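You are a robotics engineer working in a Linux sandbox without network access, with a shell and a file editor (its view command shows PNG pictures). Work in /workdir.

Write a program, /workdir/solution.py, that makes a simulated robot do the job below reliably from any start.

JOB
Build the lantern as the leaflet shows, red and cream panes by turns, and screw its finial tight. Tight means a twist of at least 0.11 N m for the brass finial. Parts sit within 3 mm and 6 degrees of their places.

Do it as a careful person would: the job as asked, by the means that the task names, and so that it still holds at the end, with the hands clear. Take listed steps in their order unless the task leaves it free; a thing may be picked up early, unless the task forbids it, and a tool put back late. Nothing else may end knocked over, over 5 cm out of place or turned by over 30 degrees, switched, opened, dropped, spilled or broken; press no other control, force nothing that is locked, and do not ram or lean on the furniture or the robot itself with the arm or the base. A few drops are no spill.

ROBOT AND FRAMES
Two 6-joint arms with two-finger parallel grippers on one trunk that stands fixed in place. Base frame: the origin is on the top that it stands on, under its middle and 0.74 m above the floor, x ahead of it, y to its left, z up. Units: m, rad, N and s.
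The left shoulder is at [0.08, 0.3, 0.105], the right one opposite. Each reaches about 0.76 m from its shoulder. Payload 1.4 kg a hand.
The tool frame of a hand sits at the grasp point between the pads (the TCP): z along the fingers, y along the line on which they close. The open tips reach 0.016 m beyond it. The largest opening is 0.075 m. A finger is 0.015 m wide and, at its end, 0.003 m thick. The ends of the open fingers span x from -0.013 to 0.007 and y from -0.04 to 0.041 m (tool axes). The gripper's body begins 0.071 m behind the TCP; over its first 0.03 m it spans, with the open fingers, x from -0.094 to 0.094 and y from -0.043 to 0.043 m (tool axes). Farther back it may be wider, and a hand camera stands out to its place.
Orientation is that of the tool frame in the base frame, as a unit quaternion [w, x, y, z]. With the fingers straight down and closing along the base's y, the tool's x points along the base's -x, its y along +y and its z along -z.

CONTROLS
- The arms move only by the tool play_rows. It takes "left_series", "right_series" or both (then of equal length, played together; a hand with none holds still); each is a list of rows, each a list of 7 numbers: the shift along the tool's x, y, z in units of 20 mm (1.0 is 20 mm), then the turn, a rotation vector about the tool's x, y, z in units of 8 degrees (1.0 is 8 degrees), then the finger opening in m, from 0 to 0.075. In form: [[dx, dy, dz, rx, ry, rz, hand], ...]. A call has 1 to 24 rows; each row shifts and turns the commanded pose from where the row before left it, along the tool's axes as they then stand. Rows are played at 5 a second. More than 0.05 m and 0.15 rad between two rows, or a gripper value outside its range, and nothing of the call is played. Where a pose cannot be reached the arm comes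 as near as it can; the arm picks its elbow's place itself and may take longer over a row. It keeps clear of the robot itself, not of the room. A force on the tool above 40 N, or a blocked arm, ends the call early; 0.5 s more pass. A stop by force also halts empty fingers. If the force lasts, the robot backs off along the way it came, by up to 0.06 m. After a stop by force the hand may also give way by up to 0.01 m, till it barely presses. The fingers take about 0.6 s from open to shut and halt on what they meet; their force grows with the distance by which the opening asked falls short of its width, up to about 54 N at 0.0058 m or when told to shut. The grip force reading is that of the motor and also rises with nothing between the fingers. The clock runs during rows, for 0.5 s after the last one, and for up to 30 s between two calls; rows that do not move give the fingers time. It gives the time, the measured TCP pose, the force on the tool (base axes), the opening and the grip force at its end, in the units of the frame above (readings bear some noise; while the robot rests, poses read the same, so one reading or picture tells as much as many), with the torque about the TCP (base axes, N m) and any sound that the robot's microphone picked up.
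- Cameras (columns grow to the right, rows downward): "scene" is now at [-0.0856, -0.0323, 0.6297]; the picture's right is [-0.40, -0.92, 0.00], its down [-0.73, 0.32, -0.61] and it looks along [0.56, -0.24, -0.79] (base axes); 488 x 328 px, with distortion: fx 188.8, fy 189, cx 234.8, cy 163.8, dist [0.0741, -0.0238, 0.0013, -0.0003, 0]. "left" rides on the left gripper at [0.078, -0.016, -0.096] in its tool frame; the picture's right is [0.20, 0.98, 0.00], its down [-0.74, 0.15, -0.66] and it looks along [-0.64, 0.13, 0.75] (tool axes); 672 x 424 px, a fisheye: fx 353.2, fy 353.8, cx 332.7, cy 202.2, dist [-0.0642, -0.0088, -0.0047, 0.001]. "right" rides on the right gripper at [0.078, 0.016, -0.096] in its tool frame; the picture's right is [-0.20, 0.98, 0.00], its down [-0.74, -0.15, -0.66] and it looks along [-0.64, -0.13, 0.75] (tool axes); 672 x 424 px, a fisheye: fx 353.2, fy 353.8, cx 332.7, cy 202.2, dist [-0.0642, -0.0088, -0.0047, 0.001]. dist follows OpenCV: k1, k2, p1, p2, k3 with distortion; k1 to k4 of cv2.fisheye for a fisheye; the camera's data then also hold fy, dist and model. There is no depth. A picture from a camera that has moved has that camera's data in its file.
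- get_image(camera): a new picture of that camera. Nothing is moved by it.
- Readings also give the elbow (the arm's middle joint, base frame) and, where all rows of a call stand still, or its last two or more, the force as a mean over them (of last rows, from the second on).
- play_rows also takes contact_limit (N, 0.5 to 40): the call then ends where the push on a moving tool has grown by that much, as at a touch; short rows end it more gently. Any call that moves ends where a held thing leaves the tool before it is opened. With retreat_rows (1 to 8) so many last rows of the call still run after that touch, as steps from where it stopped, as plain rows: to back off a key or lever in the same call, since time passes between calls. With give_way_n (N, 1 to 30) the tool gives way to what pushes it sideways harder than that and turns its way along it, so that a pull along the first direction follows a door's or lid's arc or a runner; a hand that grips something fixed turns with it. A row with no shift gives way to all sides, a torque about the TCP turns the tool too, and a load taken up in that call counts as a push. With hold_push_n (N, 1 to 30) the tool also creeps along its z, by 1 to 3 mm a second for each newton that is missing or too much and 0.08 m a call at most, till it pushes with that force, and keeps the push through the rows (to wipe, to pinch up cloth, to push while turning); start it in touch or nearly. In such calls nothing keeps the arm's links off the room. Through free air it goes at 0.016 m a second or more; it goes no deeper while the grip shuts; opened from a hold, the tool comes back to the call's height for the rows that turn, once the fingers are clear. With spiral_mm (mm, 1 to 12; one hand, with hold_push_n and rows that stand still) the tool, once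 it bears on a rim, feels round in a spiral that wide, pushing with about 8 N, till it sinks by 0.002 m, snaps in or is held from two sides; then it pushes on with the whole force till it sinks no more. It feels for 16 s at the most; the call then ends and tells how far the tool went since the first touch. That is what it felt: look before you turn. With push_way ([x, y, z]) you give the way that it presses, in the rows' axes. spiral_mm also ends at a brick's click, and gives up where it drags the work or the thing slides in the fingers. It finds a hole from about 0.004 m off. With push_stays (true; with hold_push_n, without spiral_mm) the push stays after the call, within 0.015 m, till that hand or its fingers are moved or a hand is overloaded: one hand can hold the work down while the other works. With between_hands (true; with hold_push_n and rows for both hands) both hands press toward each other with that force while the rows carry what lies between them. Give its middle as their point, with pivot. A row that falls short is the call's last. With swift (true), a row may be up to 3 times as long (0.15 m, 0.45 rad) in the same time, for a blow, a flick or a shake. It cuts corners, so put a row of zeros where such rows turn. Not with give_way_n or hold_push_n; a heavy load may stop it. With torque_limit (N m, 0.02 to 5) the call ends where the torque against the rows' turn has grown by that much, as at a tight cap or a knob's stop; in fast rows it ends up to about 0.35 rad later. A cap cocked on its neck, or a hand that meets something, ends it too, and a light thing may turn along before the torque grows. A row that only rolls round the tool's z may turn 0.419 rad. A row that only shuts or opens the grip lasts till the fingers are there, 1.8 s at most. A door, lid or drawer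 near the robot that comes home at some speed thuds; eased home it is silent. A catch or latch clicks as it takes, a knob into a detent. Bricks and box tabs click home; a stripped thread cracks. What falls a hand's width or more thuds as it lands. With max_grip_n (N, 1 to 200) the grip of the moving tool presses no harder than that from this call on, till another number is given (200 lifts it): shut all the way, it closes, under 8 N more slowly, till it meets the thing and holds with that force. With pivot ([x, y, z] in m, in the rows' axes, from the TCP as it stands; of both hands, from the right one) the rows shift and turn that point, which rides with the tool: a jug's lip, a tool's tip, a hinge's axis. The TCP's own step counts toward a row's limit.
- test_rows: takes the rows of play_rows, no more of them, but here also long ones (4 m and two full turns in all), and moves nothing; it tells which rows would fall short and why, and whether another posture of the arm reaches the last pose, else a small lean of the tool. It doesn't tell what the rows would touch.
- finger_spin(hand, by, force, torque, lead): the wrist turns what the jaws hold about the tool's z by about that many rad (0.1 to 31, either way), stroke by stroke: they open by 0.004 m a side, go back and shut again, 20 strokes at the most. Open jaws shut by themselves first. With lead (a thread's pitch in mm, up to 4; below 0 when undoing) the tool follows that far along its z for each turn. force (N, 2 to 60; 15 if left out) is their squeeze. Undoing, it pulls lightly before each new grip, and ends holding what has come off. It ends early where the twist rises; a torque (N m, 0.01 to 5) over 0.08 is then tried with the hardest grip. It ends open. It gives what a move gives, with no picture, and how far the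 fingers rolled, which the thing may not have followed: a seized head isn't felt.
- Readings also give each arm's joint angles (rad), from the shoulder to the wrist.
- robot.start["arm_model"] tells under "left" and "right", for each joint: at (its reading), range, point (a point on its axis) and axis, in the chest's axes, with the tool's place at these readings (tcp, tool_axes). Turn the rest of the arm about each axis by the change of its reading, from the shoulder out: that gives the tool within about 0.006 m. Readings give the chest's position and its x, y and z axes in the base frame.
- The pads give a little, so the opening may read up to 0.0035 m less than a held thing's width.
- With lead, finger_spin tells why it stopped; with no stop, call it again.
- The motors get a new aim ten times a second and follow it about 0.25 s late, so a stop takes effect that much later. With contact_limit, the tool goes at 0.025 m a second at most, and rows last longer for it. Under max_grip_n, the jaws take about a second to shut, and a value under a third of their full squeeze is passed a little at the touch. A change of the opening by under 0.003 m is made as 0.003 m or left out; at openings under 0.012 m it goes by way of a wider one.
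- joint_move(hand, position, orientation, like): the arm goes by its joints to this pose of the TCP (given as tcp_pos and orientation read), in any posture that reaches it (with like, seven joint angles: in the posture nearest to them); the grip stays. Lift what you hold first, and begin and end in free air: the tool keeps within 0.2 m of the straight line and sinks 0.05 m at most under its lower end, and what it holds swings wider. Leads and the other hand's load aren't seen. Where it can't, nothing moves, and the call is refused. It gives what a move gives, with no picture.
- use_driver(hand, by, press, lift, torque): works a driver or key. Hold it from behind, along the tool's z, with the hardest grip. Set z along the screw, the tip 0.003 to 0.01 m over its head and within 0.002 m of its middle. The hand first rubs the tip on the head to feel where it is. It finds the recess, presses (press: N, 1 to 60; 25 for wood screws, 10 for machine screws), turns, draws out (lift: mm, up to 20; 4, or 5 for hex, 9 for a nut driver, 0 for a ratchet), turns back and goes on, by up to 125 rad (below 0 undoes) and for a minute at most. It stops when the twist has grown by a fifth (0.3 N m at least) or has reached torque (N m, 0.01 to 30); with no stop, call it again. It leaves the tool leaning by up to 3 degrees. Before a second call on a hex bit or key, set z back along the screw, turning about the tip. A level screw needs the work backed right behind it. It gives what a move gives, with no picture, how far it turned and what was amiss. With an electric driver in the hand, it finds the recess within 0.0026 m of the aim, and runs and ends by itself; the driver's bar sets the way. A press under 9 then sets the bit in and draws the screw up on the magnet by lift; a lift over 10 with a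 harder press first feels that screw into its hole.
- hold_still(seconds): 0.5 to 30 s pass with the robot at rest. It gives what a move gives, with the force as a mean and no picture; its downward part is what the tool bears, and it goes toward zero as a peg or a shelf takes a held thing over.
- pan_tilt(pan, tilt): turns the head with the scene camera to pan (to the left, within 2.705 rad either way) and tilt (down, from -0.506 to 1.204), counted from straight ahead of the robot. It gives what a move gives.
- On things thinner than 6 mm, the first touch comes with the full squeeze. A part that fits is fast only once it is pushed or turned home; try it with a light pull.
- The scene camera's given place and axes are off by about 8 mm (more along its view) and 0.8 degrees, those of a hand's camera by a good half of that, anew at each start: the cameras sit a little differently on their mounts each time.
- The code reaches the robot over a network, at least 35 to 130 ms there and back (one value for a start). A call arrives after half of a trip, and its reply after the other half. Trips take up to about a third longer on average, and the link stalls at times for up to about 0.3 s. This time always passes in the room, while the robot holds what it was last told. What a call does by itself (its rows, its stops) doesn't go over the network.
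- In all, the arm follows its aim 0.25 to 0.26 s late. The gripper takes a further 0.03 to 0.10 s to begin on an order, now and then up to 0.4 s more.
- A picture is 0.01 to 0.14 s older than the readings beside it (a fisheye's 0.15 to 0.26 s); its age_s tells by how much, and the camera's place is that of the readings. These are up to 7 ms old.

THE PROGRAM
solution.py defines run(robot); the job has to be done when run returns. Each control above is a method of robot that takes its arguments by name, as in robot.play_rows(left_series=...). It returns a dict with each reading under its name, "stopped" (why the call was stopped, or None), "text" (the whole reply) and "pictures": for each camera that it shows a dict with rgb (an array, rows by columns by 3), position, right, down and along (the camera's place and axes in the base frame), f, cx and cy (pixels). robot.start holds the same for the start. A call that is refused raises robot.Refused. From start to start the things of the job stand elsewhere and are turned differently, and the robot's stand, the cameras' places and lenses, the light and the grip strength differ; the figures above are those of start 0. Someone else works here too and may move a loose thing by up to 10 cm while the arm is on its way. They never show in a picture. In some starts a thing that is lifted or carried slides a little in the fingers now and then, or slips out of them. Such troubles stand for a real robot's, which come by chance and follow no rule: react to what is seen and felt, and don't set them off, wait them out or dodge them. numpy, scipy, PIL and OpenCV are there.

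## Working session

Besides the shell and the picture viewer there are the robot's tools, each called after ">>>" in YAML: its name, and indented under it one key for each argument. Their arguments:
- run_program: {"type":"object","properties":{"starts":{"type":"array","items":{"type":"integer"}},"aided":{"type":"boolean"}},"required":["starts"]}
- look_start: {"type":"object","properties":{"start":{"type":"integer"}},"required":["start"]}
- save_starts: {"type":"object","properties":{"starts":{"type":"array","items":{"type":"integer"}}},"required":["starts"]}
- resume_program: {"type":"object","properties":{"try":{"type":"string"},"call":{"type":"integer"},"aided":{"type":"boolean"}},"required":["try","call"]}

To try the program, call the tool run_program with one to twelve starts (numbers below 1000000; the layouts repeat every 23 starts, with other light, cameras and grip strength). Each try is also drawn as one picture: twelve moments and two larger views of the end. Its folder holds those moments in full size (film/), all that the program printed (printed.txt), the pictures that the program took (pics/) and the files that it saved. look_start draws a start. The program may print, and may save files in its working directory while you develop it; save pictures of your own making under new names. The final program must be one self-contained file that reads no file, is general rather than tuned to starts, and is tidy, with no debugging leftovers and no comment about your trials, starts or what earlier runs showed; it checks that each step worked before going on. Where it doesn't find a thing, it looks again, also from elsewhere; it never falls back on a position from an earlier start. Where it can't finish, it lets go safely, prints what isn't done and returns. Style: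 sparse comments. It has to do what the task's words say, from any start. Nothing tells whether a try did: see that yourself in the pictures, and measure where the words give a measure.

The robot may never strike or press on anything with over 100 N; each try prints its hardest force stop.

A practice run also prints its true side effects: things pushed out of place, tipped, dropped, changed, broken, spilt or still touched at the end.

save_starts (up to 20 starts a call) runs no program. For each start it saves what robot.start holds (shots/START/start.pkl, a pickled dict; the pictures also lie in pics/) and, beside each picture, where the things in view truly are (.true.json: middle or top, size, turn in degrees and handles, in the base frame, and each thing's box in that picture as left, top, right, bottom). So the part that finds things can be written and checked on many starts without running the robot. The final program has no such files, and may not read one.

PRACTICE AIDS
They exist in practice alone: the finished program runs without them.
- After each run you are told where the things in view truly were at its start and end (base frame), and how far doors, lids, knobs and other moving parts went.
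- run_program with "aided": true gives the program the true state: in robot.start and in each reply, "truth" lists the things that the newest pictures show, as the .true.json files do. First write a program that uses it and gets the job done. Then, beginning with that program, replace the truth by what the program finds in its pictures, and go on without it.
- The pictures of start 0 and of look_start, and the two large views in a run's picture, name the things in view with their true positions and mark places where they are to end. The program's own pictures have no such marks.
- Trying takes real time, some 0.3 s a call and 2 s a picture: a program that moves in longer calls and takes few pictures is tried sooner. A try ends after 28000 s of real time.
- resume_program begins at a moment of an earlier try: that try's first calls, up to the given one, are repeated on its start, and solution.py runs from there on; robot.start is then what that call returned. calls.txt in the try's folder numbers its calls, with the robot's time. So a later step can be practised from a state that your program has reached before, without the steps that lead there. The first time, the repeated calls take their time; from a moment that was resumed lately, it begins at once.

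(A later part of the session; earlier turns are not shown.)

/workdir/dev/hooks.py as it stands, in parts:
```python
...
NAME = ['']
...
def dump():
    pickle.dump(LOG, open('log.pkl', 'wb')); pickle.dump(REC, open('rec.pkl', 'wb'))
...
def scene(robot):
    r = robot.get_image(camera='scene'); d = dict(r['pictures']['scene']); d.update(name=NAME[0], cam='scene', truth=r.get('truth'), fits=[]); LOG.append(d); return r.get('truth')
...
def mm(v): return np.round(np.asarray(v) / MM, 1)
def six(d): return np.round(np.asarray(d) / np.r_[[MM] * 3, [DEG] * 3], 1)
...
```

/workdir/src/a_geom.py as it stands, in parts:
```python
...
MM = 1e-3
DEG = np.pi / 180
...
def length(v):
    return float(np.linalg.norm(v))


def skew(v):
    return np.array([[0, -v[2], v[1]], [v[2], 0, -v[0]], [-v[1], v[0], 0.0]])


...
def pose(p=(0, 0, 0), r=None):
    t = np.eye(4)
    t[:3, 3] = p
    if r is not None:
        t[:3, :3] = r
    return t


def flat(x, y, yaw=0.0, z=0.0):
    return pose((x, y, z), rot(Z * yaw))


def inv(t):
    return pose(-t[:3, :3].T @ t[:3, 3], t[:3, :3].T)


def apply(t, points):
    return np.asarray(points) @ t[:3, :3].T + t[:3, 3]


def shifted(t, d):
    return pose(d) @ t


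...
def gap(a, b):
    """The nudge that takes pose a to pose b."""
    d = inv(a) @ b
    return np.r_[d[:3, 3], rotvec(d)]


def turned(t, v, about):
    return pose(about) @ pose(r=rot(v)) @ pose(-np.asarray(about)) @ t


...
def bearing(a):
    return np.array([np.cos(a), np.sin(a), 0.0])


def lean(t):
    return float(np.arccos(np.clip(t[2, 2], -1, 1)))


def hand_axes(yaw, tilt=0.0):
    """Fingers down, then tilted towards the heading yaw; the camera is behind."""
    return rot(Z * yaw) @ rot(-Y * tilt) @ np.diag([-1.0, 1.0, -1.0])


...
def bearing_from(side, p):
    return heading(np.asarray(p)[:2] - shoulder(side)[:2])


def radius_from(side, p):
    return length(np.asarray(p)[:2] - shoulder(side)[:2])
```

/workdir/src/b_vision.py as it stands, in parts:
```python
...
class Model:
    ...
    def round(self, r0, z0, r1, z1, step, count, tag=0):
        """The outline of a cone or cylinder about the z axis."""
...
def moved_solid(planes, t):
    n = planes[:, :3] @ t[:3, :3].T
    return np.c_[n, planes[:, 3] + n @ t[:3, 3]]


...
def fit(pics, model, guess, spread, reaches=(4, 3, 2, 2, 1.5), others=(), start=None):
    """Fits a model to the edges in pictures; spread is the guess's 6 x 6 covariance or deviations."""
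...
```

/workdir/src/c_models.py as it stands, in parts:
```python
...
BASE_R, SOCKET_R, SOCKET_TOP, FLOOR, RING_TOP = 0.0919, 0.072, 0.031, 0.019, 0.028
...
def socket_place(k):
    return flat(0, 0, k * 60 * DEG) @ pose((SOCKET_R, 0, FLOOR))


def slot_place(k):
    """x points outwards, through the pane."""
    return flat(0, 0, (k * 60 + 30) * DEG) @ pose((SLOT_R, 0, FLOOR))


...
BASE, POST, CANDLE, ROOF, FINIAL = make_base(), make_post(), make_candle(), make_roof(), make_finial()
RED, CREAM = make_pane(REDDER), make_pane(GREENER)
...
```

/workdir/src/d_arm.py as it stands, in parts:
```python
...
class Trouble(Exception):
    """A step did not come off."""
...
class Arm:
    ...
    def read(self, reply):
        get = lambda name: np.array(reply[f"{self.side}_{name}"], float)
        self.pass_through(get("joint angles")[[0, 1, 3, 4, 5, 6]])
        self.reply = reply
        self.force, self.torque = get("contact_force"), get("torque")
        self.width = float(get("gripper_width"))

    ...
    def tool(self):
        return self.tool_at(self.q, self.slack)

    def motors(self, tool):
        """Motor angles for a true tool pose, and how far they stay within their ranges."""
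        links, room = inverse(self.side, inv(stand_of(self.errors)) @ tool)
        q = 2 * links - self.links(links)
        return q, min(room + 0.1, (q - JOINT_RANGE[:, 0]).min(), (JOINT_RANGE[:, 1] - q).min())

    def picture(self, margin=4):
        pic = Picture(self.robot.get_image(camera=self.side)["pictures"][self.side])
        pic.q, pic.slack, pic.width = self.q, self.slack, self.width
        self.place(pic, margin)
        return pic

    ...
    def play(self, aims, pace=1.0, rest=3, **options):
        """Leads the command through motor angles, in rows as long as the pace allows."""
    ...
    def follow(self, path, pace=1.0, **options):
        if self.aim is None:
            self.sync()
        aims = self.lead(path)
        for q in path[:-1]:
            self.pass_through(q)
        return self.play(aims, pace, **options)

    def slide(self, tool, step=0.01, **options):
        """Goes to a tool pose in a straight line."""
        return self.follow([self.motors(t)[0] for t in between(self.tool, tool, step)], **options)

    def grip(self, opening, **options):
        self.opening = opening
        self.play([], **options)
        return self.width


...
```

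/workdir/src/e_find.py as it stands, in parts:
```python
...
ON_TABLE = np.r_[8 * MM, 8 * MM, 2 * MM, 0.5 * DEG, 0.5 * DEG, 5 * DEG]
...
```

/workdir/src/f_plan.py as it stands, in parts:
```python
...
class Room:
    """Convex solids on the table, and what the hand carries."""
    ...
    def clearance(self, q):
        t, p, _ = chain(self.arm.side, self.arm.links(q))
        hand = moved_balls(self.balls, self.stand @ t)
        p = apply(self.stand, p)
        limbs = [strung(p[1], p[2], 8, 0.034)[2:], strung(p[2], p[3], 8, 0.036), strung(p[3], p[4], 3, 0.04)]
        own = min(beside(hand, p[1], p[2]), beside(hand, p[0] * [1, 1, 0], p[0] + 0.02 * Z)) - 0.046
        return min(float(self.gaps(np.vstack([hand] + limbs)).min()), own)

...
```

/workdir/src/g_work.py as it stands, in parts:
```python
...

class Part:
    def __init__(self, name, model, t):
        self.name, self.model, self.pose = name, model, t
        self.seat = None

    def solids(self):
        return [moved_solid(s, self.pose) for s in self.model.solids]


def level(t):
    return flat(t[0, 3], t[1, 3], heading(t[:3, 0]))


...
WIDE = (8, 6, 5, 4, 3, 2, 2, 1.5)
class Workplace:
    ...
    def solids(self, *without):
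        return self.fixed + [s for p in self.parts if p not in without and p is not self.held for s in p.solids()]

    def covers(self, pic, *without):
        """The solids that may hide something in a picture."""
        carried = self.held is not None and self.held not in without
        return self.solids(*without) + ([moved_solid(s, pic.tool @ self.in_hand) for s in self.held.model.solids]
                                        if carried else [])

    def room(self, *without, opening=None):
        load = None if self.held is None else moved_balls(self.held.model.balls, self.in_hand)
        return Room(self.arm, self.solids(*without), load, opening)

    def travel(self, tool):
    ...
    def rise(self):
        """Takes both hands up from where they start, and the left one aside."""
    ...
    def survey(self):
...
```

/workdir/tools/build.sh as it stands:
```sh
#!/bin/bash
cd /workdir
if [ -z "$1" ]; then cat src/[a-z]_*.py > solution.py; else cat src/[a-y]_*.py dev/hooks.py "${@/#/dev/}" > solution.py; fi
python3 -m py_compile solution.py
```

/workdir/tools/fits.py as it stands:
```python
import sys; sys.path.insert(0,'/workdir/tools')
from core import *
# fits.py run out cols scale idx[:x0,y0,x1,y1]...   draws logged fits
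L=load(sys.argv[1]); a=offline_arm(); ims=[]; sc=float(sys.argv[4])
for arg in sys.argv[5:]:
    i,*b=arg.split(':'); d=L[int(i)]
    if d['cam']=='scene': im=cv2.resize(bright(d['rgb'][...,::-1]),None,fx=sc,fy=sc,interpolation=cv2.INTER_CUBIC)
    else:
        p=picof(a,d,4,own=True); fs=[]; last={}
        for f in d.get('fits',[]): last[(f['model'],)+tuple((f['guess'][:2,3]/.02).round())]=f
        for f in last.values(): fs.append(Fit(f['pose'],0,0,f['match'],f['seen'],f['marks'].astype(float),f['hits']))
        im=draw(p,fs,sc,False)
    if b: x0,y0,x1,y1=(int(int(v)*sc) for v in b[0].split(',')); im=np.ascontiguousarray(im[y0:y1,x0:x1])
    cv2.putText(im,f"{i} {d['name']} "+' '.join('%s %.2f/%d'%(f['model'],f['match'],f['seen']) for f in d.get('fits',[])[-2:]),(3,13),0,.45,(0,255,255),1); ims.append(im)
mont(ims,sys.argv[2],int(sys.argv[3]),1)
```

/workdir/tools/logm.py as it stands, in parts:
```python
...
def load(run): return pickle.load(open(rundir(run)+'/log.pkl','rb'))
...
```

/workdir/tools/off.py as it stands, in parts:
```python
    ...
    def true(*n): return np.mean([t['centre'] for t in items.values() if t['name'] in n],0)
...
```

```bash
cd /workdir; cat runs/012_start0/printed.txt | cut -c1-230 | head -120; python3 - <<'E'
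import json,glob
f=sorted(glob.glob('/workdir/shots/0/pics/*.true.json'))
print(f); print(json.dumps(json.load(open(f[0])))[:900])
E
```

```text
survey 67.00524353981018 [ 0.   0.   0.4  0.2  0.  -0.1] [-2.3967 -0.19   -0.4687]
plan 0.04 tilt 8 spin 270
look 18 [ 1.3 -1.2  0.9 -0.1 -0.1  0. ] 0.79 87
look 19 [-0.6  0.3  0.1  0.   0.1 -0. ] 0.76 87
at [-1.7  0.5 -0.8 -0.3 -0.7 -0.4]
 t 91.1 p [ 119.7 -447.8   40.1] aim-q [ 0.2  0.4  1.  -1.1  0.   0.5] F [-1.8 -0.5  1.4] T [ 0.    0.01 -0.03] g 0.0601 0.1
shut t 94.5 p [ 119.7 -447.7   38.6] aim-q [ 0.2  0.2  0.7 -0.7  0.1  0.6] F [-0.1  0.   4.3] T [ 0.03  0.06 -0.04] g 0.0369 16.0
lifted t 98.2 p [ 119.  -446.5   78.2] aim-q [-0.2 -0.5 -1.3  0.8  0.1 -0. ] F [ 0.5  1.  -2. ] T [-0.02 -0.01  0.  ] g 0.0369 15.9
in hand 20 [-0.1 -0.7  0.3 -0.7  0.  -0. ] 0.6 57 sd [0.1 0.3 0.5 0.4 0.2 2. ]
in hand 21 [-0.1  0.2  0.3 -0.6  0.1  0. ] 0.53 55 sd [0.1 0.3 0.7 0.7 0.2 2. ]
base 21 [ 0.3  0.6 -0.4 -0.  -0.1  0.1] 0.9 263
hover [-0.4 -0.7 13.7 -0.4  0.   0.2] F [-1.9 -0.7 -2.2] T [-0.01  0.05 -0.03] 0.0369
in hand 22 [-0. -0.  0.  0.  0.  0.] 0.53 55 sd [0.1 0.3 0.7 0.8 0.2 2. ]
base 22 [-0.5 -0.2 -0.  -0.1  0.1 -0.1] 0.88 252
hover [-0.5  0.4 12.   0.1  0.1  0. ] F [-1.1 -0.3 -0.9] T [ 0.08 -0.01  0.02] 0.0369
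hover [ 0.2  0.1  9.9 -0.1 -0.1  0.1] F [ 1.4 -0.5  0.6] T [-0.04  0.02 -0.03] 0.0369
in hand 23 [-0.1 -0.1  0.3 -0.5  0.1  0. ] 0.44 55 sd [0.1 0.3 0.7 0.9 0.2 2. ]
base 23 [ 1.  -0.1  0.7 -0.  -0.2  0.2] 0.89 257
hover [-0.3  0.7  9.5 -0.3  0.1 -0.1] F [ 1.4 -0.5  0.6] T [-0.04  0.02 -0.03] 0.0369
   [put candle 130.3] None the right tool went since the first touch: [0.0005, 0.0001, 0.0]
pushed [-0.5  0.1 -0.3  0.4 -0.1  0.5] F [0.2 0.7 8.4] T [ 0.01 -0.07  0.01] 0.0369
in hand 24 [ 0.1  0.6 -0.4  0.8  0.   0. ] 0.66 41 sd [0.2 0.7 0.4 0.4 0.2 2. ]
base 24 [-0.5 -0.3 -1.3  0.1  0.1 -0.2] 0.87 256
seen [ 0.1  0.4  0.6  1.1 -0.1  0.7] F [0.2 0.7 8.4] T [ 0.01 -0.07  0.01] 0.0369
open t 133.2 p [ 358.1 -176.2   56.2] aim-q [-0.1  0.1  0.1 -0.2  0.  -0.1] F [0.1 0.9 0.7] T [-0.01  0.    0.  ] g 0.0549 0.0
[('lantern base', [0.372, -0.174, 0.016], 0), ('electric candle', [0.372, -0.174, 0.051], 0)]
plan 0.03 tilt 10 spin 75
look 26 [-1.6 -0.8  2.1  1.6 -0.5 -0. ] 0.61 137
look 27 [ 0.1  0.6 -0.4  0.2 -0.2  0. ] 0.63 137
at [-1.   0.9 -1.6  0.1 -0.8 -0. ]
 t 145.4 p [193.  -26.9 133.9] aim-q [ 0.4 -1.6  1.3 -1.2 -0.   0.2] F [0.8 2.8 1.6] T [-0.03  0.02 -0.03] g 0.0309 0.1
shut t 148.2 p [192.8 -27.1 132.7] aim-q [ 0.4 -1.1  0.6 -0.6 -0.   0.2] F [1.4 1.8 1.4] T [0. 0. 0.] g 0.0122 20.9
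lifted t 151.1 p [192.4 -29.  156. ] aim-q [-0.1  0.9 -1.4  0.8  0.1  0.1] F [-1.1 -2.8 -2.9] T [ 0.   -0.03 -0.01] g 0.0122 20.7
in hand 28 [-0.3 -1.3  0.5  0.   0.1  0. ] 0.59 99 sd [0.2 0.3 0.7 0.3 0.1 2. ]
in hand 29 [-0.6 -1.5  1.  -0.2  0.1  0. ] 0.63 100 sd [0.1 0.3 0.6 0.2 0.1 2. ]
base 29 [1.2 1.2 1.2 0.  0.2 0.3] 0.92 119
hover [ 3.5 -5.8 18.4 -0.3  0.2 -0.4] F [-3.2 -0.5 -2.5] T [-0.01 -0.04 -0.04] 0.0122
in hand 30 [ 0.2  0.4  0.4  0.3 -0.1  0. ] 0.65 99 sd [0.2 0.3 0.6 0.2 0.1 2. ]
base 30 [-0.  -1.5  0.2 -0.1 -0.1 -0.2] 0.89 108
hover [-0.3  1.8 15.5  0.7 -0.2  0.2] F [ 0.7 -0.3  3. ] T [0.02 0.02 0.03] 0.0122
hover [-1.4 -0.9 15.   0.3  0.1  0.2] F [-3.9 -0.7 -1.4] T [-0.01 -0.04 -0.02] 0.0122
in hand 31 [-1.  -2.8 -0.3 -1.4  0.4 -0. ] 0.66 100 sd [0.1 0.3 0.5 0.2 0.1 2. ]
base 31 [-0.5  0.6 -0.7  0.1  0.   0. ] 0.89 109
hover [-2.  -3.1 15.5 -1.   0.4  0.2] F [-3.9 -0.7 -1.4] T [-0.01 -0.04 -0.02] 0.0122
pushed [-1.1 -3.9  3.4 -0.2  0.  -0.1] F [2.  0.1 4.8] T [-0.01  0.05  0.05] 0.0122
in hand 32 [ 0.1 -0.2 -0.4 -0.3  0.  -0. ] 0.72 92 sd [0.2 0.3 0.6 0.3 0.1 2. ]
base 32 [ 0.3 -1.1  0.  -0.1 -0.1  0. ] 0.92 120
seen [-1.8 -4.9  2.9 -0.6  0.1 -0.1] F [2.  0.1 4.8] T [-0.01  0.05  0.05] 0.0122
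open t 167.5 p [ 432.1 -176.6  146.1] aim-q [ 0.2 -0.4  0.7 -0.6  0.6  0.7] F [3.2 1.4 1.8] T [0.01 0.04 0.  ] g 0.0302 0.1
[('lantern base', [0.372, -0.174, 0.016], 0), ('lantern post', [0.444, -0.176, 0.092], 1)]
plan 0.03 tilt 10 spin 75
look 34 [-2.2 -0.8  1.6  1.3 -0.3 -0. ] 0.59 131
look 35 [ 0.8 -0.3  0.4  0.2 -0.2 -0. ] 0.62 138
at [-0.5 -0.3 -2.6  0.2 -0.7  0.1]
 t 178.3 p [238.6 -26.4 133.3] aim-q [-0.3 -1.6  1.1 -1.   0.6 -0.7] F [1.2 3.4 2.1] T [-0.05  0.04 -0.04] g 0.0333 0.0
shut t 181.7 p [238.5 -27.5 131.3] aim-q [-0.3 -1.2  0.3 -0.4  0.4 -0.7] F [0.5 2.6 0.9] T [-0.01  0.06 -0.03] g 0.0122 20.6
lifted t 184.5 p [237.2 -28.1 157.2] aim-q [ 0.1  1.  -0.9  0.6  0.2  0. ] F [-1.2 -1.8 -2.4] T [ 0.05 -0.02  0.02] g 0.0122 20.4
in hand 36 [ 0.3 -1.1 -1.  -0.3 -0.6  0. ] 0.54 99 sd [0.2 0.3 0.8 0.3 0.1 2. ]
in hand 37 [-0.6 -1.5  1.8  0.2  0.1  0. ] 0.68 98 sd [0.2 0.3 0.6 0.2 0.1 2. ]
base 37 [-0.6  1.3 -0.2  0.   0.1 -0.1] 0.93 137
hover [ 3.1 -4.8 21.8  0.2  0.1 -0.1] F [-2.1 -0.4 -1.9] T [0.04 0.02 0.05] 0.0122
in hand 38 [-0.2 -0.7  0.7  0.  -0.   0. ] 0.64 98 sd [0.2 0.3 0.6 0.2 0.1 2. ]
base 38 [ 1.  -0.3  0.5  0.1 -0.  -0. ] 0.9 126
hover [ 1.  -3.3 14.9  0.1 -0.1 -0.2] F [ 0.7 -0.7  0.3] T [-0.06  0.04  0.03] 0.0122
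hover [ 0.6 -1.7 14.7 -0.   0.1 -0.1] F [-3.4 -2.1 -2.7] T [-0.02 -0.07  0.  ] 0.0122
in hand 39 [-1.1 -2.6 -0.5 -1.3  0.6 -0. ] 0.65 99 sd [0.2 0.4 0.6 0.3 0.1 2. ]
base 39 [-0.5  0.3 -0.9  0.1  0.   0.1] 0.89 123
hover [-0.3 -3.7 15.1 -1.3  0.6 -0.2] F [-3.4 -2.1 -2.7] T [-0.02 -0.07  0.  ] 0.0122
   [put post 210.3] None the right tool went since the first touch: [0.0009, -0.0008, -0.0009]
pushed [-1.   6.3  1.7  3.7  0.1  0.1] F [ 2.4  1.  11.5] T [-0.01 -0.01 -0.05] 0.0122
in hand 40 [-1.6 -6.8  2.1 -2.8  0.6  0. ] 0.71 91 sd [0.2 0.2 0.5 0.2 0.1 2. ]
base 40 [-0.4  2.  -0.6 -0.1  0.   0.4] 0.89 113
seen [-0.3  0.3  4.   0.9  0.8 -0.2] F [ 2.4  1.  11.5] T [-0.01 -0.01 -0.05] 0.0122
open t 213.2 p [ 397.8 -113.9  147. ] aim-q [0.1 0.1 0.1 0.  0.  0. ] F [ 1.5  0.9 -0.5] T [-0.01 -0.01 -0.03] g 0.0302 0.1
[('lantern base', [0.372, -0.174, 0.016], 0), ('lantern post', [0.444, -0.176, 0.092], 0), ('lantern post', [0.409, -0.113, 0.092], 0)]
plan 0.25 tilt 10 spin 180
look 42 [-0.7 -0.4  0.4  0.1  0.1 -0.1] 0.7 80
look 43 [ 0.9  0.5  0.2  0.  -0.2 -0.1] 0.69 80
at [-0.5 -0.4  1.3  0.1 -0.1 -0.1]
 t 224.9 p [ 215.3 -377.9  126.9] aim-q [-0.3 -0.8  1.2 -1.  -0.6  0.7] F [2.  0.7 1.3] T [0.03 0.04 0.02] g 0.026 0.1
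shut t 227.9 p [ 214.7 -377.5  126.7] aim-q [-0.3 -0.4  0.9 -0.9 -0.6  0.6] F [ 1.3 -0.8  2.4] T [0.01 0.06 0.03] g 0.0044 28.1
lifted t 230.3 p [ 213.8 -376.6  144.3] aim-q [-0.   0.6 -1.4  0.9 -0.2 -0.2] F [-0.5  0.5 -2.2] T [-0.04 -0.06  0.01] g 0.0044 27.9
in hand 44 [ 0.7  1.  -0.2  0.3 -0.2 -0.3] 0.65 69 sd [0.1 0.9 1.9 0.9 0.1 0.2]
in hand 45 [ 0.3  1.  -0.2  0.5 -0.1  0.3] 0.52 69 sd [0.1 0.9 1.9 0.8 0.1 0.2]
base 45 [-0.9 -2.2  1.2 -0.1 -0.2 -0.3] 0.92 191
hover [-3.1  2.5 15.2  0.6  0.8  0.4] F [ 1.2 -0.2  0.5] T [ 0.04 -0.02  0.01] 0.0044
in hand 46 [-0.1 -1.7  0.1 -0.6 -0.  -0.1] 0.63 59 sd [0.1 2.4 2.  1.2 0.1 0.2]
base 46 [ 0.3 -0.3  0.2 -0.1 -0.1 -0.1] 0.91 185
hover [-0.6 -1.2 12.8 -0.4  0.4 -0.1] F [2.6 0.8 1.6] T [0.03 0.07 0.04] 0.0044
hover [-0.3  1.1 13.   0.1  0.3  0.1] F [1.4 1.  1.2] T [-0.03 -0.01 -0.04] 0.0044
in hand 47 [-0.1 -0.7  0.1 -0.3  0.1  0.3] 0.63 57 sd [0.2 2.9 2.  1.3 0.1 0.3]
base 47 [ 0.4  0.5 -0.2  0.1  0.  -0. ] 0.91 185
hover [-0.5 -0.2 13.1 -0.3  0.3  0.4] F [1.4 1.  1.2] T [-0.03 -0.01 -0.04] 0.0044
pushed [ 0.1  0.  11.3 -0.4 -1.7  0.2] F [ 0.9 -0.5 12.2] T [-0.09  0.21  0.05] 0.0044
in hand 48 [-0.8  0.5 -0.1  0.3  0.3 -0.1] 0.65 57 sd [0.1 3.1 2.  1.4 0.1 0.2]
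base 48 [ 0.3 -0.2 -1.4  0.   0.  -0. ] 0.93 192
seen [-1.1  0.5 12.5 -0.1 -1.3  0.2] F [ 0.9 -0.5 12.2] T [-0.09  0.21  0.05] 0.0044
open t 250.5 p [ 297.5 -201.   145.5] aim-q [-0.3  0.8  0.5 -0.8 -0.6  0.9] F [-0.1  0.5  0. ] T [-0.03  0.03  0.02] g 0.0203 0.1
[('lantern base', [0.372, -0.174, 0.016], 0), ('red silk pane', [0.318, -0.204, 0.084], 1)]
plan 0.16 tilt 10 spin 180
look 50 [ 0.4 -0.8  0.6  0.1 -0.1 -0. ] 0.62 80
look 51 [-0.5  0.6  0.3 -0.2  0.1 -0.2] 0.65 80
at [-1.2  1.2 -0.1 -0.2  0.  -0.1]
 t 260.6 p [ 258.7 -377.6  125.6] aim-q [-0.  -0.7  0.8 -1.   0.5  0.5] F [ 1.7 -2.2  0.2] T [0.01 0.06 0.03] g 0.0265 0.1
shut t 263.6 p [ 258.7 -377.5  124.8] aim-q [-0.  -0.4  0.4 -0.6  0.5  0.4] F [ 1.2 -0.7  1.5] T [-0.02  0.01  0.05] g 0.0044 28.3
lifted t 266.3 p [ 256.5 -376.7  142. ] aim-q [-0.2  0.9 -1.7  0.9 -0.   0. ] F [-1.7  1.2 -2.7] T [-0.04 -0.01 -0.05] g 0.0044 28.0
in hand 52 [-0.1 -1.2  0.3 -0.6 -0.2 -0.1] 0.64 66 sd [0.1 0.9 1.9 0.9 0.1 0.2]
in hand 53 [-0.2  2.4 -0.4  1.2  0.  -0.4] 0.59 66 sd [0.1 0.9 1.9 0.9 0.1 0.2]
base 53 [-1.4 -0.8  1.2 -0.2  0.1 -0.1] 0.84 176
hover [ 0.5  2.2 14.3  1.2 -0.1 -0. ] F [-1.1 -0.7 -2.4] T [-0.01  0.05  0.02] 0.0044
in hand 54 [-0.2  0.2 -0.2  0.2  0.1  0. ] 0.67 55 sd [0.2 2.1 2.  1.2 0.2 0.3]
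base 54 [ 0.8  0.6  0.4  0.1 -0.1  0. ] 0.86 160
hover [ 0.1  1.4 10.6  0.7  0.3  0.2] F [1.8 2.6 1.8] T [-0.05  0.   -0.07] 0.0044
hover [ 1.1  0.9 11.5  0.4 -0.   0.1] F [ 0.7  0.8 -1.4] T [ 0.02 -0.06 -0.03] 0.0044
in hand 55 [ 0.   0.1 -0.2  0.3 -0.1 -0.1] 0.64 55 sd [0.2 2.2 2.  1.2 0.2 0.3]
base 55 [ 0.3  0.5 -0.   0.  -0.   0. ] 0.84 159
hover [ 0.6  1.2 11.4  0.8 -0.1  0. ] F [ 0.7  0.8 -1.4] T [ 0.02 -0.06 -0.03] 0.0044
   [put pane 297.6] None the right tool went since the first touch: [0.002, -0.0006, -0.0013]
pushed [-2.6 -8.1 -2.1 -4.4  0.4 -0.6] F [ 0.7  1.4 12.5] T [-0.08  0.18 -0.04] 0.0044
in hand 56 [ 0.7  3.3 -0.3  1.5 -0.2  0.7] 0.8 44 sd [0.2 2.3 1.9 1.2 0.2 0.3]
['/workdir/shots/0/pics/000_left.true.json', '/workdir/shots/0/pics/000_right.true.json', '/workdir/shots/0/pics/000_scene.true.json']
{"time_s": 0.0, "things": [{"name": "lantern base", "centre": [0.372, -0.174, 0.016], "size": [0.184, 0.159, 0.031], "yaw": 179.0, "tilt": 0, "foot_top_z": [0.0, 0.031]}, {"name": "electric candle", "centre": [0.133, -0.448, 0.033], "size": [0.038, 0.038, 0.066], "yaw": -54.0, "tilt": 0, "foot_top_z": [0.0, 0.066]}, {"name": "lantern post", "centre": [0.207, 0.069, 0.075], "size": [0.013, 0.013, 0.146], "yaw": -90.0, "tilt": 0, "foot_top_z": [0.002, 0.148]}, {"name": "red silk pane", "centre": [0.227, -0.382, 0.069], "size": [0.052, 0.005, 0.132], "yaw": -90.0, "tilt": 0, "foot_top_z": [0.003, 0.135]}, {"name": "lantern post", "centre": [0.207, 0.023, 0.075], "size": [0.013, 0.013, 0.146], "yaw": -90.0, "tilt": 0, "foot_top_z": [0.002, 0.148]}, {"name": "cream silk pane", "centre": [0.362, -0.382, 0.069], "size": [0.052, 0.005, 0.132], "yaw": -90.0, "tilt": 0, "foot_top_z": [0.003, 0.135
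```

```bash
cd /workdir; python3 tools/fits.py 12 /workdir/view/a.png 4 3 28:250,130,420,380 29:250,130,420,380 31:250,130,420,380 32:250,130,420,380 44:250,130,420,380 45:250,130,420,380 47:250,130,420,380 56:250,130,420,380
```

```text
(no output)
```

View /workdir/view/a.png

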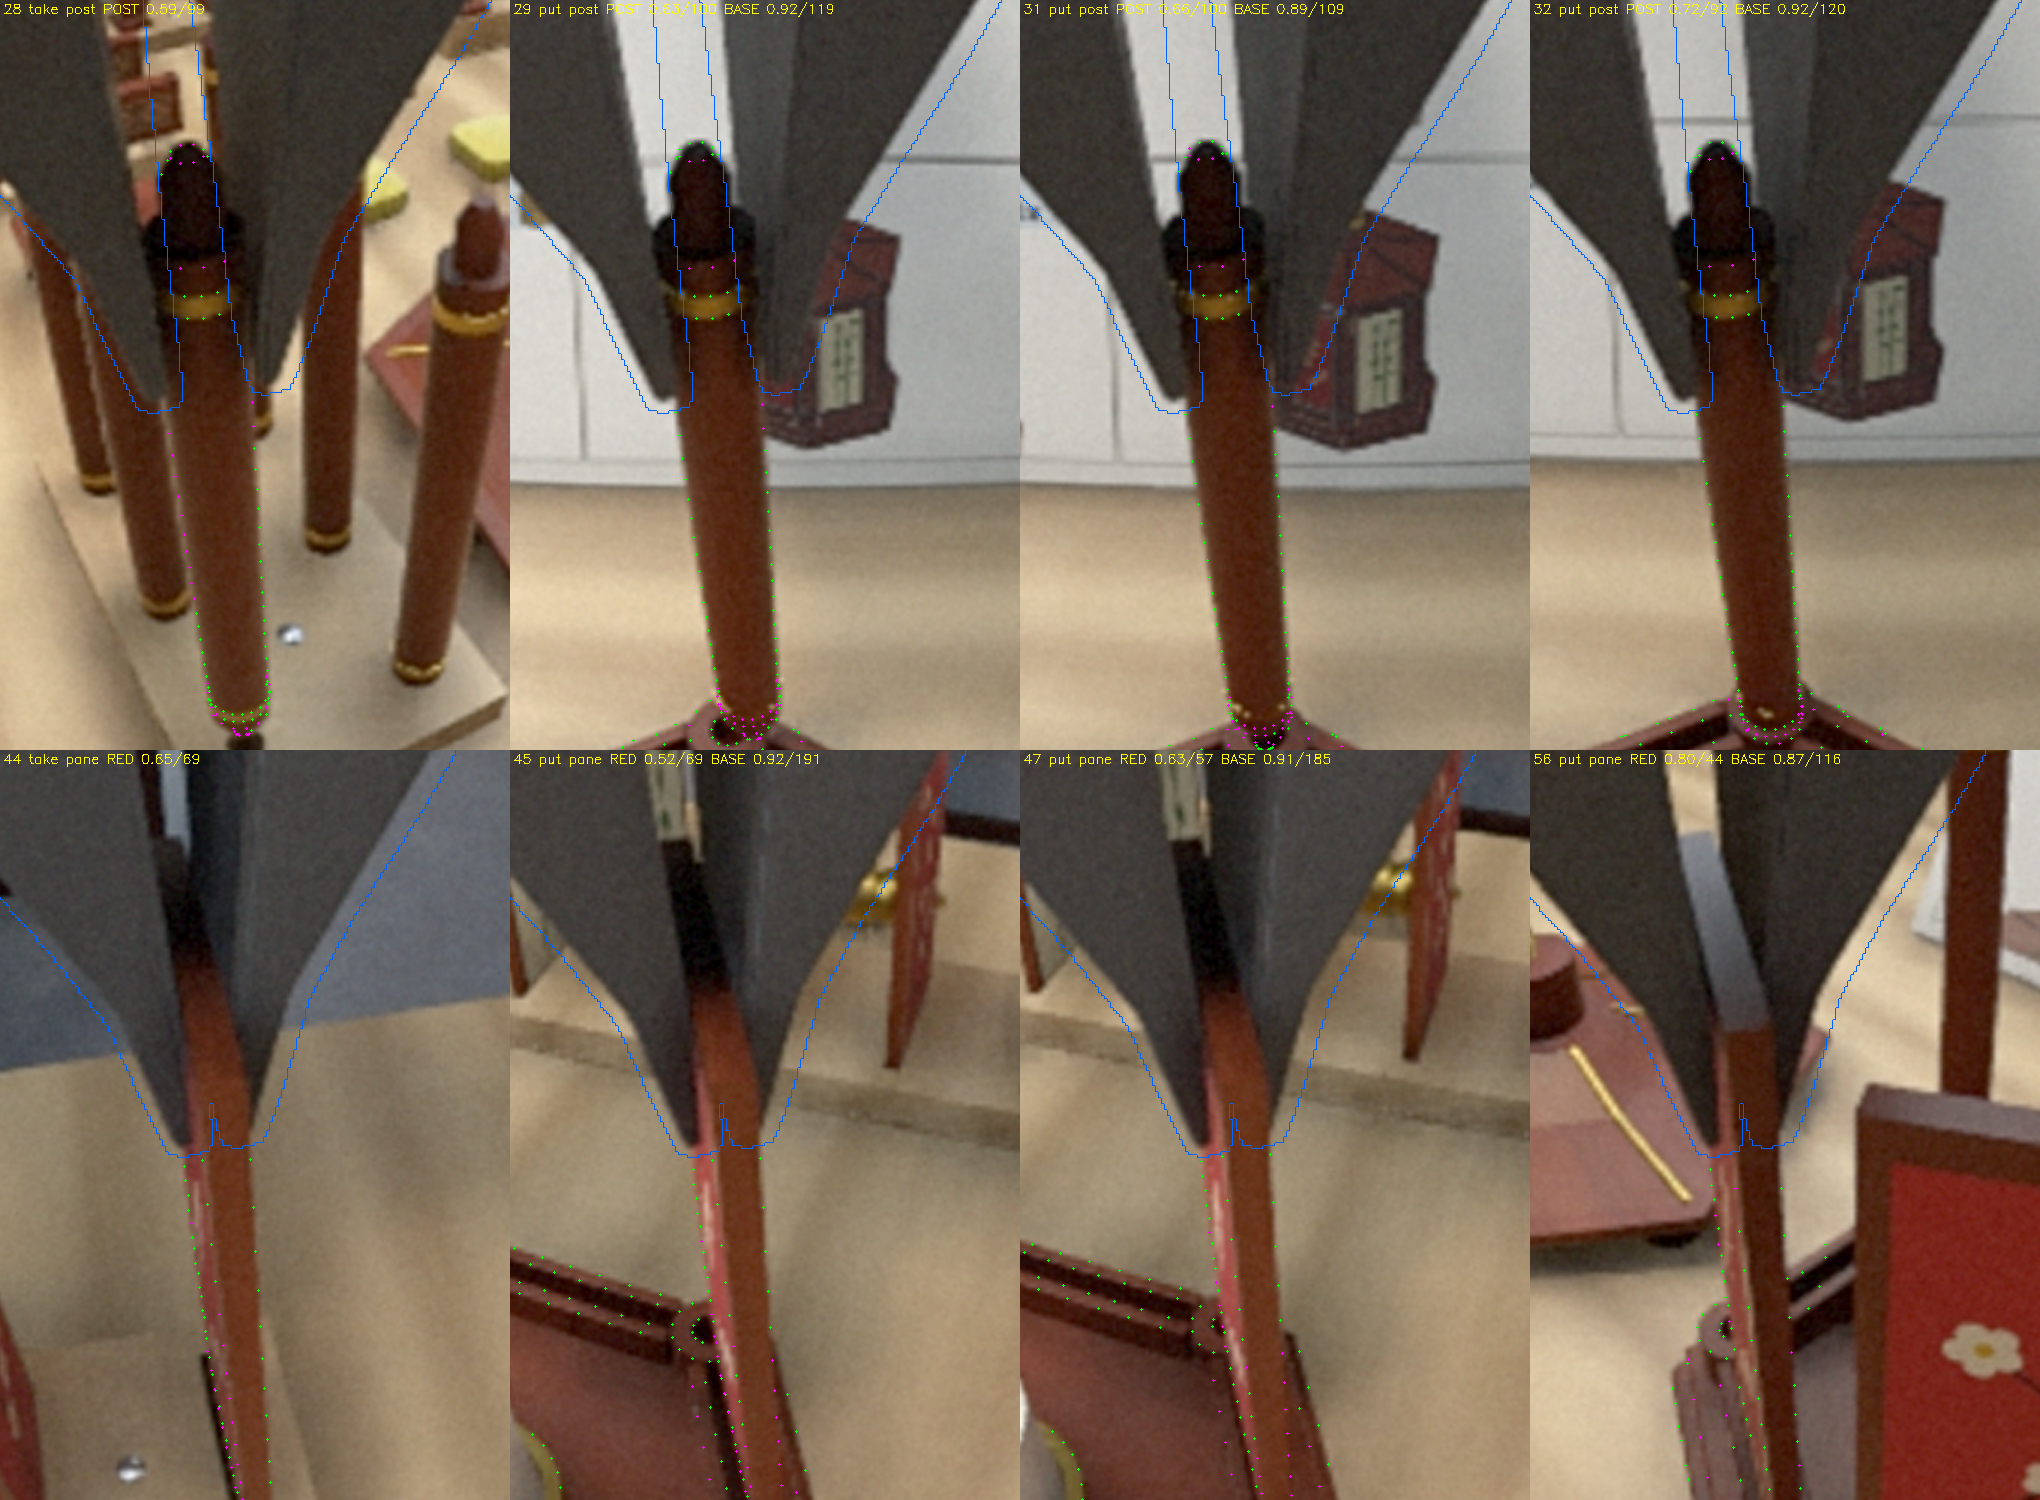

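```bash
cd /workdir; python3 - <<'E'
import re
p='src/g_work.py'; s=open(p).read()
s=s.replace('''class Part:
    def __init__(self, name, model, t):
        self.name, self.model, self.pose = name, model, t
        self.seat = None
''','''class Part:
    def __init__(self, name, model, t):
        self.name, self.model, self.pose = name, model, t
        self.seat = None
''')
open(p,'w').write(s)
E
cat > src/h_hand.py <<'E'


# ---------------------------------------------------------------- picking and placing

def spin(a):
    return flat(0, 0, a * DEG)


def hold(height, tilt, back=0.0, yaw=0.0):
    """A tool pose in a part's axes; angles in degrees."""
    return spin(yaw) @ pose((-back, 0, height), hand_axes(0, tilt * DEG))


class Grasp:
    """The (cost, hold) choices for a sort of part, the turns that leave it the same, and its fit's depth."""

    def __init__(self, holds, spins, width, opening, force, depth, spread):
        self.holds, self.spins = holds, [spin(a) for a in spins]
        self.width, self.opening, self.force, self.depth, self.spread = width, opening, force, depth, spread


ROUND = range(0, 360, 15)
IN_RACK = np.r_[3 * MM, 3 * MM, 1.5 * MM, 1.5 * DEG, 1.5 * DEG, 1.5 * DEG]
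GRASPS = {
    "base": Grasp([(abs(t - 6) / 10, hold(0.0375, t)) for t in (0, 6, 12)], ROUND, 0.046, 0.07, 30, 0.002, ON_TABLE),
    "candle": Grasp([(abs(t - 8) / 20, hold(0.04, t)) for t in (-8, 0, 8, 16, 24)], ROUND, 0.038, 0.06, 20, 0.009, ON_TABLE),
    "post": Grasp([(abs(t - 10) / 20, hold(0.132, t)) for t in (2, 6, 10, 14, 18, 22, 26)], ROUND, 0.0126, 0.032, 45, 0.012,
                  IN_RACK),
    "pane": Grasp([(abs(t - 10) / 20 + 30 * (0.122 - h), hold(h, t, 0.004, 90)) for t in (0, 5, 10, 15, 20, 25)
                   for h in (0.122, 0.116)], (0, 180), 0.005, 0.026, 35, 0.012, IN_RACK),
    "roof": Grasp([(abs(t - 20) / 20, hold(0.056, t, 0, yaw)) for t in (14, 20, 26, 32) for yaw in (0, 15, 30, 45)],
                  range(0, 360, 60), 0.0296, 0.05, 50, 0.012, ON_TABLE),
}


def eased(arm, tool):
    """The tool pose, leaned as little as the joints need to get there."""
    axis = bearing(bearing_from(arm.side, tool[:3, 3]) - 90 * DEG)
    leaned = [turned(tool, axis * a * DEG, tool[:3, 3]) for a in (0, 2, -2, 4, -4, 6, -6, 8, 10, 12, 14, 16)]
    return next((t for t in leaned if arm.motors(t)[1] > 0.025), tool)


def way_out(arm, tool):
    return [eased(arm, shifted(tool, Z * h)) for h in (0.012, 0.024, 0.036)]


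def strain(room, tools):
    """How near tool poses come to the arm's limits and to other things; infinite where they fail."""
    solved = [room.arm.motors(t) for t in tools]
    spare = min(s for _, s in solved)
    if spare < 0.012:
        return np.inf
    clear = min(room.clearance(q) for q, _ in solved)
    if clear < 0.0015:
        return np.inf
    return max(0.0, 0.05 / spare - 0.5) + max(0.0, 0.008 / clear - 0.7) + 0.1 * abs(solved[0][0][5])


def easiest(options, strain_of):
    """Of (cost, option) pairs, the least sum of cost and strain, and its option."""
    best = (np.inf, None)
    for cost, option in sorted(options, key=lambda o: o[0]):
        if cost >= best[0]:
            break
        best = min(best, (cost + strain_of(option), option), key=lambda b: b[0])
    return best


def effort(room, tool, depth):
    """The strain of coming to a part with open fingers, and of lifting it out of its fit."""
    near = strain(room, [tool, shifted(tool, Z * (depth + 0.005))])
    return near if np.isinf(near) else near + 0.5 * strain(room, way_out(room.arm, tool))
E
cat > dev/p1.py <<'E'
def truth_of(a,name,near):
    c=[t for t in (a.truth or []) if t['name'].endswith(name) and length(np.array(t['centre'])-near)<.06]
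    return min(c,key=lambda t:length(np.array(t['centre'])-near)) if c else None
MID={'base':.0155,'candle':.033,'post':.073,'pane':.066,'roof':.034,'finial':.0205}
def tcheck(w,part,t):
    p=apply(t,Z*MID[part.name]); b=truth_of(w.arm,'lantern base',w.base.pose[:3,3]); u=truth_of(w.arm,part.name,p)
    if not u: return 'no truth'
    off=np.array(b['centre'])-apply(w.base.pose,Z*.0155) if b else 0
    return 'true-est %s tilt %s/%.1f'%(mm(np.array(u['centre'])-off-p),u['tilt'],lean(t)/DEG)
class B(Workplace):
    def effort_at(self,part,t,g,spins):
        gr=GRASPS[part.name]; room=Room(self.arm,self.solids(part)+[moved_solid(s,t) for s in part.model.solids],None,gr.opening)
        room2=Room(self.arm,self.solids(part),None,gr.opening)
        return easiest([(0,s) for s in spins],lambda s:effort(room2,t@s@g,gr.depth))
    def take(self,part,target):
        a=self.arm; gr=GRASPS[part.name]; NAME[0]='take '+part.name
        def both(g):
            c,s=self.effort_at(part,target,g,gr.spins)
            return c if np.isinf(c) else c+self.effort_at(part,part.pose,g,gr.spins)[0]
        c,g=easiest(gr.holds,both)
        if g is None: raise Trouble('no hold for '+part.name)
        g=self.effort_at(part,part.pose,g,gr.spins)[1]@g
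        print('TAKE',part.name,'cost %.2f tilt %d h %.3f'%(c,round(np.arccos(-g[2,2])/DEG),g[2,3]),'t',a.reply['time_s'])
        a.opening=gr.opening
        self.travel(way_out(a,part.pose@g)[2])
        for k in (1,0):
            pic=a.picture(); f=fit(pic,part.model,part.pose,gr.spread,WIDE,self.covers(pic,part)); d=gap(part.pose,f.pose); part.pose=f.pose
            print('  look',pic.index,six(d),round(f.match,2),f.seen,tcheck(self,part,part.pose))
            if f.match<.4: raise Trouble('lost '+part.name)
            if k: a.slide(way_out(a,part.pose@g)[1],pace=.3)
        a.slide(part.pose@g,step=.004,pace=.2)
        at=gap(part.pose@g,a.tool)
        a.grip(0,max_grip_n=gr.force,rest=6)
        self.held,self.in_hand=part,inv(a.tool)@part.pose
        ok=a.slide(shifted(part.pose@inv(self.in_hand),Z*(gr.depth+.006)),step=.004,pace=.15)
        print('  at',six(at),'width',a.width,a.reply['right_grip_force'],ok)
        if abs(a.width-gr.width)>.003: raise Trouble('not held')
        pic=a.picture(); self.in_hand=self.inhand(pic)
    def inhand(self,pic):
        part=self.held; t=pic.tool@self.in_hand
        c=inv(self.in_hand)[:3,3]; J=np.eye(6); J[:3,3:]=skew(c)
        cov=J@np.diag(np.r_[[1.5*MM]*3,[1*DEG]*3]**2)@J.T
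        f=fit(pic,part.model,t,cov,WIDE,self.solids()); new=inv(pic.tool)@f.pose
        print('  in hand',pic.index,six(gap(self.in_hand,new)),round(f.match,2),f.seen,tcheck(self,part,t)); return new
    def seebase(self,pic):
        f=fit(pic,BASE,level(self.base.pose),np.r_[3*MM,3*MM,1.5*MM,.4*DEG,.4*DEG,1*DEG],WIDE,self.covers(pic,self.base))
        print('  base',pic.index,six(gap(self.base.pose,f.pose)),round(f.match,2),f.seen)
        if f.seen>40 and f.match>.6: self.base.pose=f.pose
        elif f.seen>40: raise Trouble('base moved')
    def put(self,seat):
        a=self.arm; part=self.held; gr=GRASPS[part.name]; NAME[0]='put '+part.name
        c,s=self.effort_at(part,self.base.pose@seat,inv(self.in_hand),gr.spins); seat=seat@s
        goal=lambda h:shifted(self.base.pose@seat@inv(self.in_hand),Z*h)
        rel=lambda:gap(self.base.pose@seat,a.tool@self.in_hand)
        self.travel(eased(a,goal(gr.depth+.009)))
        for attempt in range(3):
            a.slide(goal(gr.depth+.004),pace=.2)
            pic=a.picture(); self.seebase(pic); self.inhand(pic)
            for k in range(4):
                if length(rel()[:2])<.0008: break
                a.slide(goal(gr.depth+.003),pace=.2)
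            print('  hover',k,six(rel()),a.width)
            a.slide(goal(.002),step=.002,pace=.08); print('  down',six(rel()),a.force)
            if rel()[2]>.006:
                a.play([],rest=10,hold_push_n=6,spiral_mm=4,push_way=(a.tool[:3,:3].T@-Z).tolist()); a.aim=None; print('  spiral',six(rel()),a.force)
            if rel()[2]<.006: break
            a.slide(goal(gr.depth+.005),pace=.2); self.in_hand=self.inhand(a.picture())
        else: raise Trouble('not seated')
        a.grip(gr.opening-.004,rest=5); part.pose=self.base.pose@seat; part.seat=seat; self.held=None
        a.follow([a.motors(t)[0] for t in way_out(a,a.tool)],pace=.3); pic=a.picture(); self.seebase(pic); part.pose=self.base.pose@seat
        f=fit(pic,part.model,part.pose,IN_RACK,WIDE,self.covers(pic,part))
        print('  DONE',pic.index,six(gap(part.pose,f.pose)),round(f.match,2),f.seen,tcheck(self,part,part.pose))
    def move(self,part,seat):
        self.take(part,self.base.pose@seat); self.put(seat)
def probe(robot):
    w=B(robot); a=w.arm; NAME[0]='survey'; w.rise(); w.survey()
    pickle.dump(dict(errors=a.errors,parts=[(p.name,p.pose,p.model is RED) for p in w.parts],fixed=w.fixed),open('state.pkl','wb'))
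    print('base radius',radius_from('right',w.base.pose[:3,3]))
    try:
        w.move(w.candle,pose(Z*FLOOR))
        far=lambda f:sorted(range(6),key=lambda k:-radius_from('right',(w.base.pose@f(k))[:3,3]))
        for k,p in zip(far(socket_place),sorted(w.posts,key=lambda p:p.pose[1,3]+.3*p.pose[0,3])): w.move(p,socket_place(k))
        order=far(slot_place)
        for model,par in ((RED,0),(CREAM,1)):
            for k,p in zip([k for k in order if (k-order[0])%2==par],[p for p in w.panes if p.model is model]): w.move(p,slot_place(k))
        w.move(w.roof,pose(Z*.153))
    except Trouble as e:
        print('TROUBLE',e); scene(robot); a.picture()
E
tools/build.sh p1.py; echo ok
```

```text
ok
```

>>> run_program:
  starts: [0]
  aided: true

```text
start 0: the program ran to its end; ended at 604 s after 269 calls; force stops 0; side effects: ln pane2 is still touched; picture: runs/015_start0/film.png
truly, at the start (base frame, m): lantern base middle [0.372, -0.174, 0.016], turned 179.0 degrees; electric candle middle [0.133, -0.448, 0.033], turned -54.0 degrees; lantern post middle [0.207, 0.069, 0.075], turned -90.0 degrees; red silk pane middle [0.227, -0.382, 0.069], turned -90.0 degrees; lantern post middle [0.207, 0.023, 0.075], turned -90.0 degrees; cream silk pane middle [0.362, -0.382, 0.069], turned -90.0 degrees; lantern post middle [0.207, -0.023, 0.075], turned -90.0 degrees; red silk pane middle [0.272, -0.382, 0.069], turned -90.0 degrees; lantern post middle [0.253, 0.069, 0.075], turned -90.0 degrees; cream silk pane middle [0.407, -0.382, 0.069], turned -90.0 degrees; lantern post middle [0.253, 0.023, 0.075], turned -90.0 degrees; red silk pane middle [0.317, -0.382, 0.069], turned -90.0 degrees; lantern post middle [0.253, -0.023,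 0.075], turned -90.0 degrees; cream silk pane middle [0.452, -0.382, 0.069], turned -90.0 degrees; lantern roof middle [0.37, 0.024, 0.034], turned -95.0 degrees; brass finial middle [0.34, -0.464, 0.012], turned -85.0 degrees
truly, at the end (base frame, m): lantern base middle [0.372, -0.174, 0.016], turned 179.0 degrees; electric candle middle [0.372, -0.174, 0.051], turned 65.0 degrees; lantern post middle [0.324, -0.236, 0.092], turned -147.0 degrees; red silk pane middle [0.426, -0.143, 0.084], turned -61.0 degrees; lantern post middle [0.409, -0.237, 0.092], turned -151.0 degrees; cream silk pane middle [0.362, -0.382, 0.069], turned -90.0 degrees; lantern post middle [0.369, -0.141, 0.033], turned 53.0 degrees; red silk pane middle [0.373, -0.236, 0.104], turned -1.0 degrees; lantern post middle [0.3, -0.172, 0.092], turned -121.0 degrees; cream silk pane middle [0.407, -0.382, 0.069], turned -90.0 degrees; lantern post middle [0.338, -0.111, 0.092], turned -120.0 degrees; red silk pane middle [0.317, -0.382, 0.069], turned -90.0 degrees; lantern post middle [0.409, -0.113, 0.092], turned -121.0 degrees; cream silk pane middle [0.452, -0.382, 0.069], turned -90.0 degrees; lantern roof middle [0.37, 0.024, 0.034], turned -95.0 degrees; brass finial middle [0.34, -0.464, 0.012], turned -85.0 degrees
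est [ 0.6 -0.8 -1.7] tilt 1/0.4
  hover 1 [-0.7  0.4 13.1  0.2  0.3 -0.1] 0.0044
  down [ 0.   1.3 11.9 -0.  -0.9  0.1] [1.5 0.  7.6]
   [put pane 492.4] stopped in row 10 (right hand): it sank and bears again, or is held from two sides; the commanded pose is now the measured one the right tool went since the first touch: [0.0009, 0.0027, -0.0129] stopped in row 10 (right hand): it sank and bears again, or is held from two sides; the commanded pose is now the measured one
  spiral [ 1.3  2.  -0.8 -0.3 -0.7  1. ] [-0.1  0.3  1.6]
  base 63 [-0.1 -0.5  0.1 -0.1 -0.   0. ] 0.88 147
  DONE 63 [-4.3  0.9 -0.5 -0.1  1.6  0.2] 0.6 40 true-est [-0.5  0.2 -1.7] tilt 0/0.2
TAKE pane cost 0.27 tilt 10 h 0.122 t 497.4
  look 64 [ 0.5 -0.1  0.6  0.  -0.   0.1] 0.69 81 true-est [ 0.1 -0.9 -0.5] tilt 0/0.1
  look 65 [-0.2  0.7  0.3 -0.   0.   0. ] 0.7 81 true-est [ 0.3 -1.6 -0.8] tilt 0/0.0
  at [ 0.9 -0.5  0.4 -0.   0.1  0.1] width 0.0044 34.0 True
  in hand 66 [ 0.3  0.3 -0.1 -0.  -0.2 -0.3] 0.66 70 true-est [ 0.5 -1.2  0.1] tilt 0/0.5
  base 67 [-0.1  0.3  0.3  0.2  0.   0.1] 0.93 99
  in hand 67 [ 0. -0.  0. -0.  0.  0.] 0.0 0 true-est [ 1.7 -0.7 -0.8] tilt 0/0.2
  hover 1 [-0.2  0.4 13.3  0.1  0.  -0.2] 0.0044
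  down [-1.6  0.2 10.8 -0.4  0.1 -0.3] [2.3 1.1 7.1]
   [put pane 541.9] None the right tool went since the first touch: [-0.0004, 0.0, -0.0003]
  spiral [-0.5 -3.5 11.3 -2.8  0.   0.5] [ 0.5 -1.3  7.6]
  in hand 68 [-0.2  0.  -0.   0.   0.  -0. ] 0.0 0 true-est [-0.3 -0.6  0.1] tilt 2/0.1
  base 69 [ 0.2  0.2 -1.4  0.1 -0.  -0.1] 0.95 96
  in hand 69 [ 0.2 -0.   0.  -0.  -0.   0. ] 1.0 1 true-est [-0.6 -0.8 -1. ] tilt 2/0.1
  hover 1 [-0.2  0.2 14.1 -0.1  0.2  0.1] 0.0044
  down [ 0.3  0.4 11.5 -1.  -0.2 -0. ] [2.7 0.3 8.5]
   [put pane 568.4] None the right tool went since the first touch: [-0.0004, 0.0001, -0.0005]
  spiral [ 2.8 -4.4 11.6 -3.9 -0.9 -1. ] [ 0.6 -1.   6.5]
  in hand 70 [-0.1 -0.  -0.   0.   0.1 -0.1] 0.6 5 true-est [-2.3 -0.7 -0.1] tilt 5/0.4
  base 71 [ 0.   0.3  1.1 -0.1 -0.   0.1] 0.94 101
  in hand 71 [ 0.5 -0.   0.  -0.  -0.2  0. ] 0.67 6 true-est [-2.5 -0.6  0.4] tilt 5/0.4
  hover 3 [ 0.6 -2.9 14.4 -0.3 -0.  -0.1] 0.0044
  down [ 0.5 -4.2  9.4 -1.2 -0.2 -0.2] [2.7 0.6 7.2]
   [put pane 600.1] None the right tool went since the first touch: [0.0002, -0.0013, -0.0009]
  spiral [  1.2 -11.8   8.9  -5.1  -0.8   0.2] [ 1.6 -0.9  8.3]
  in hand 72 [-0.5 -0.1  0.   0.   0.2 -0.1] 1.0 3 true-est [-5.3 -0.7  1.4] tilt 7/1.7
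TROUBLE not seated
```

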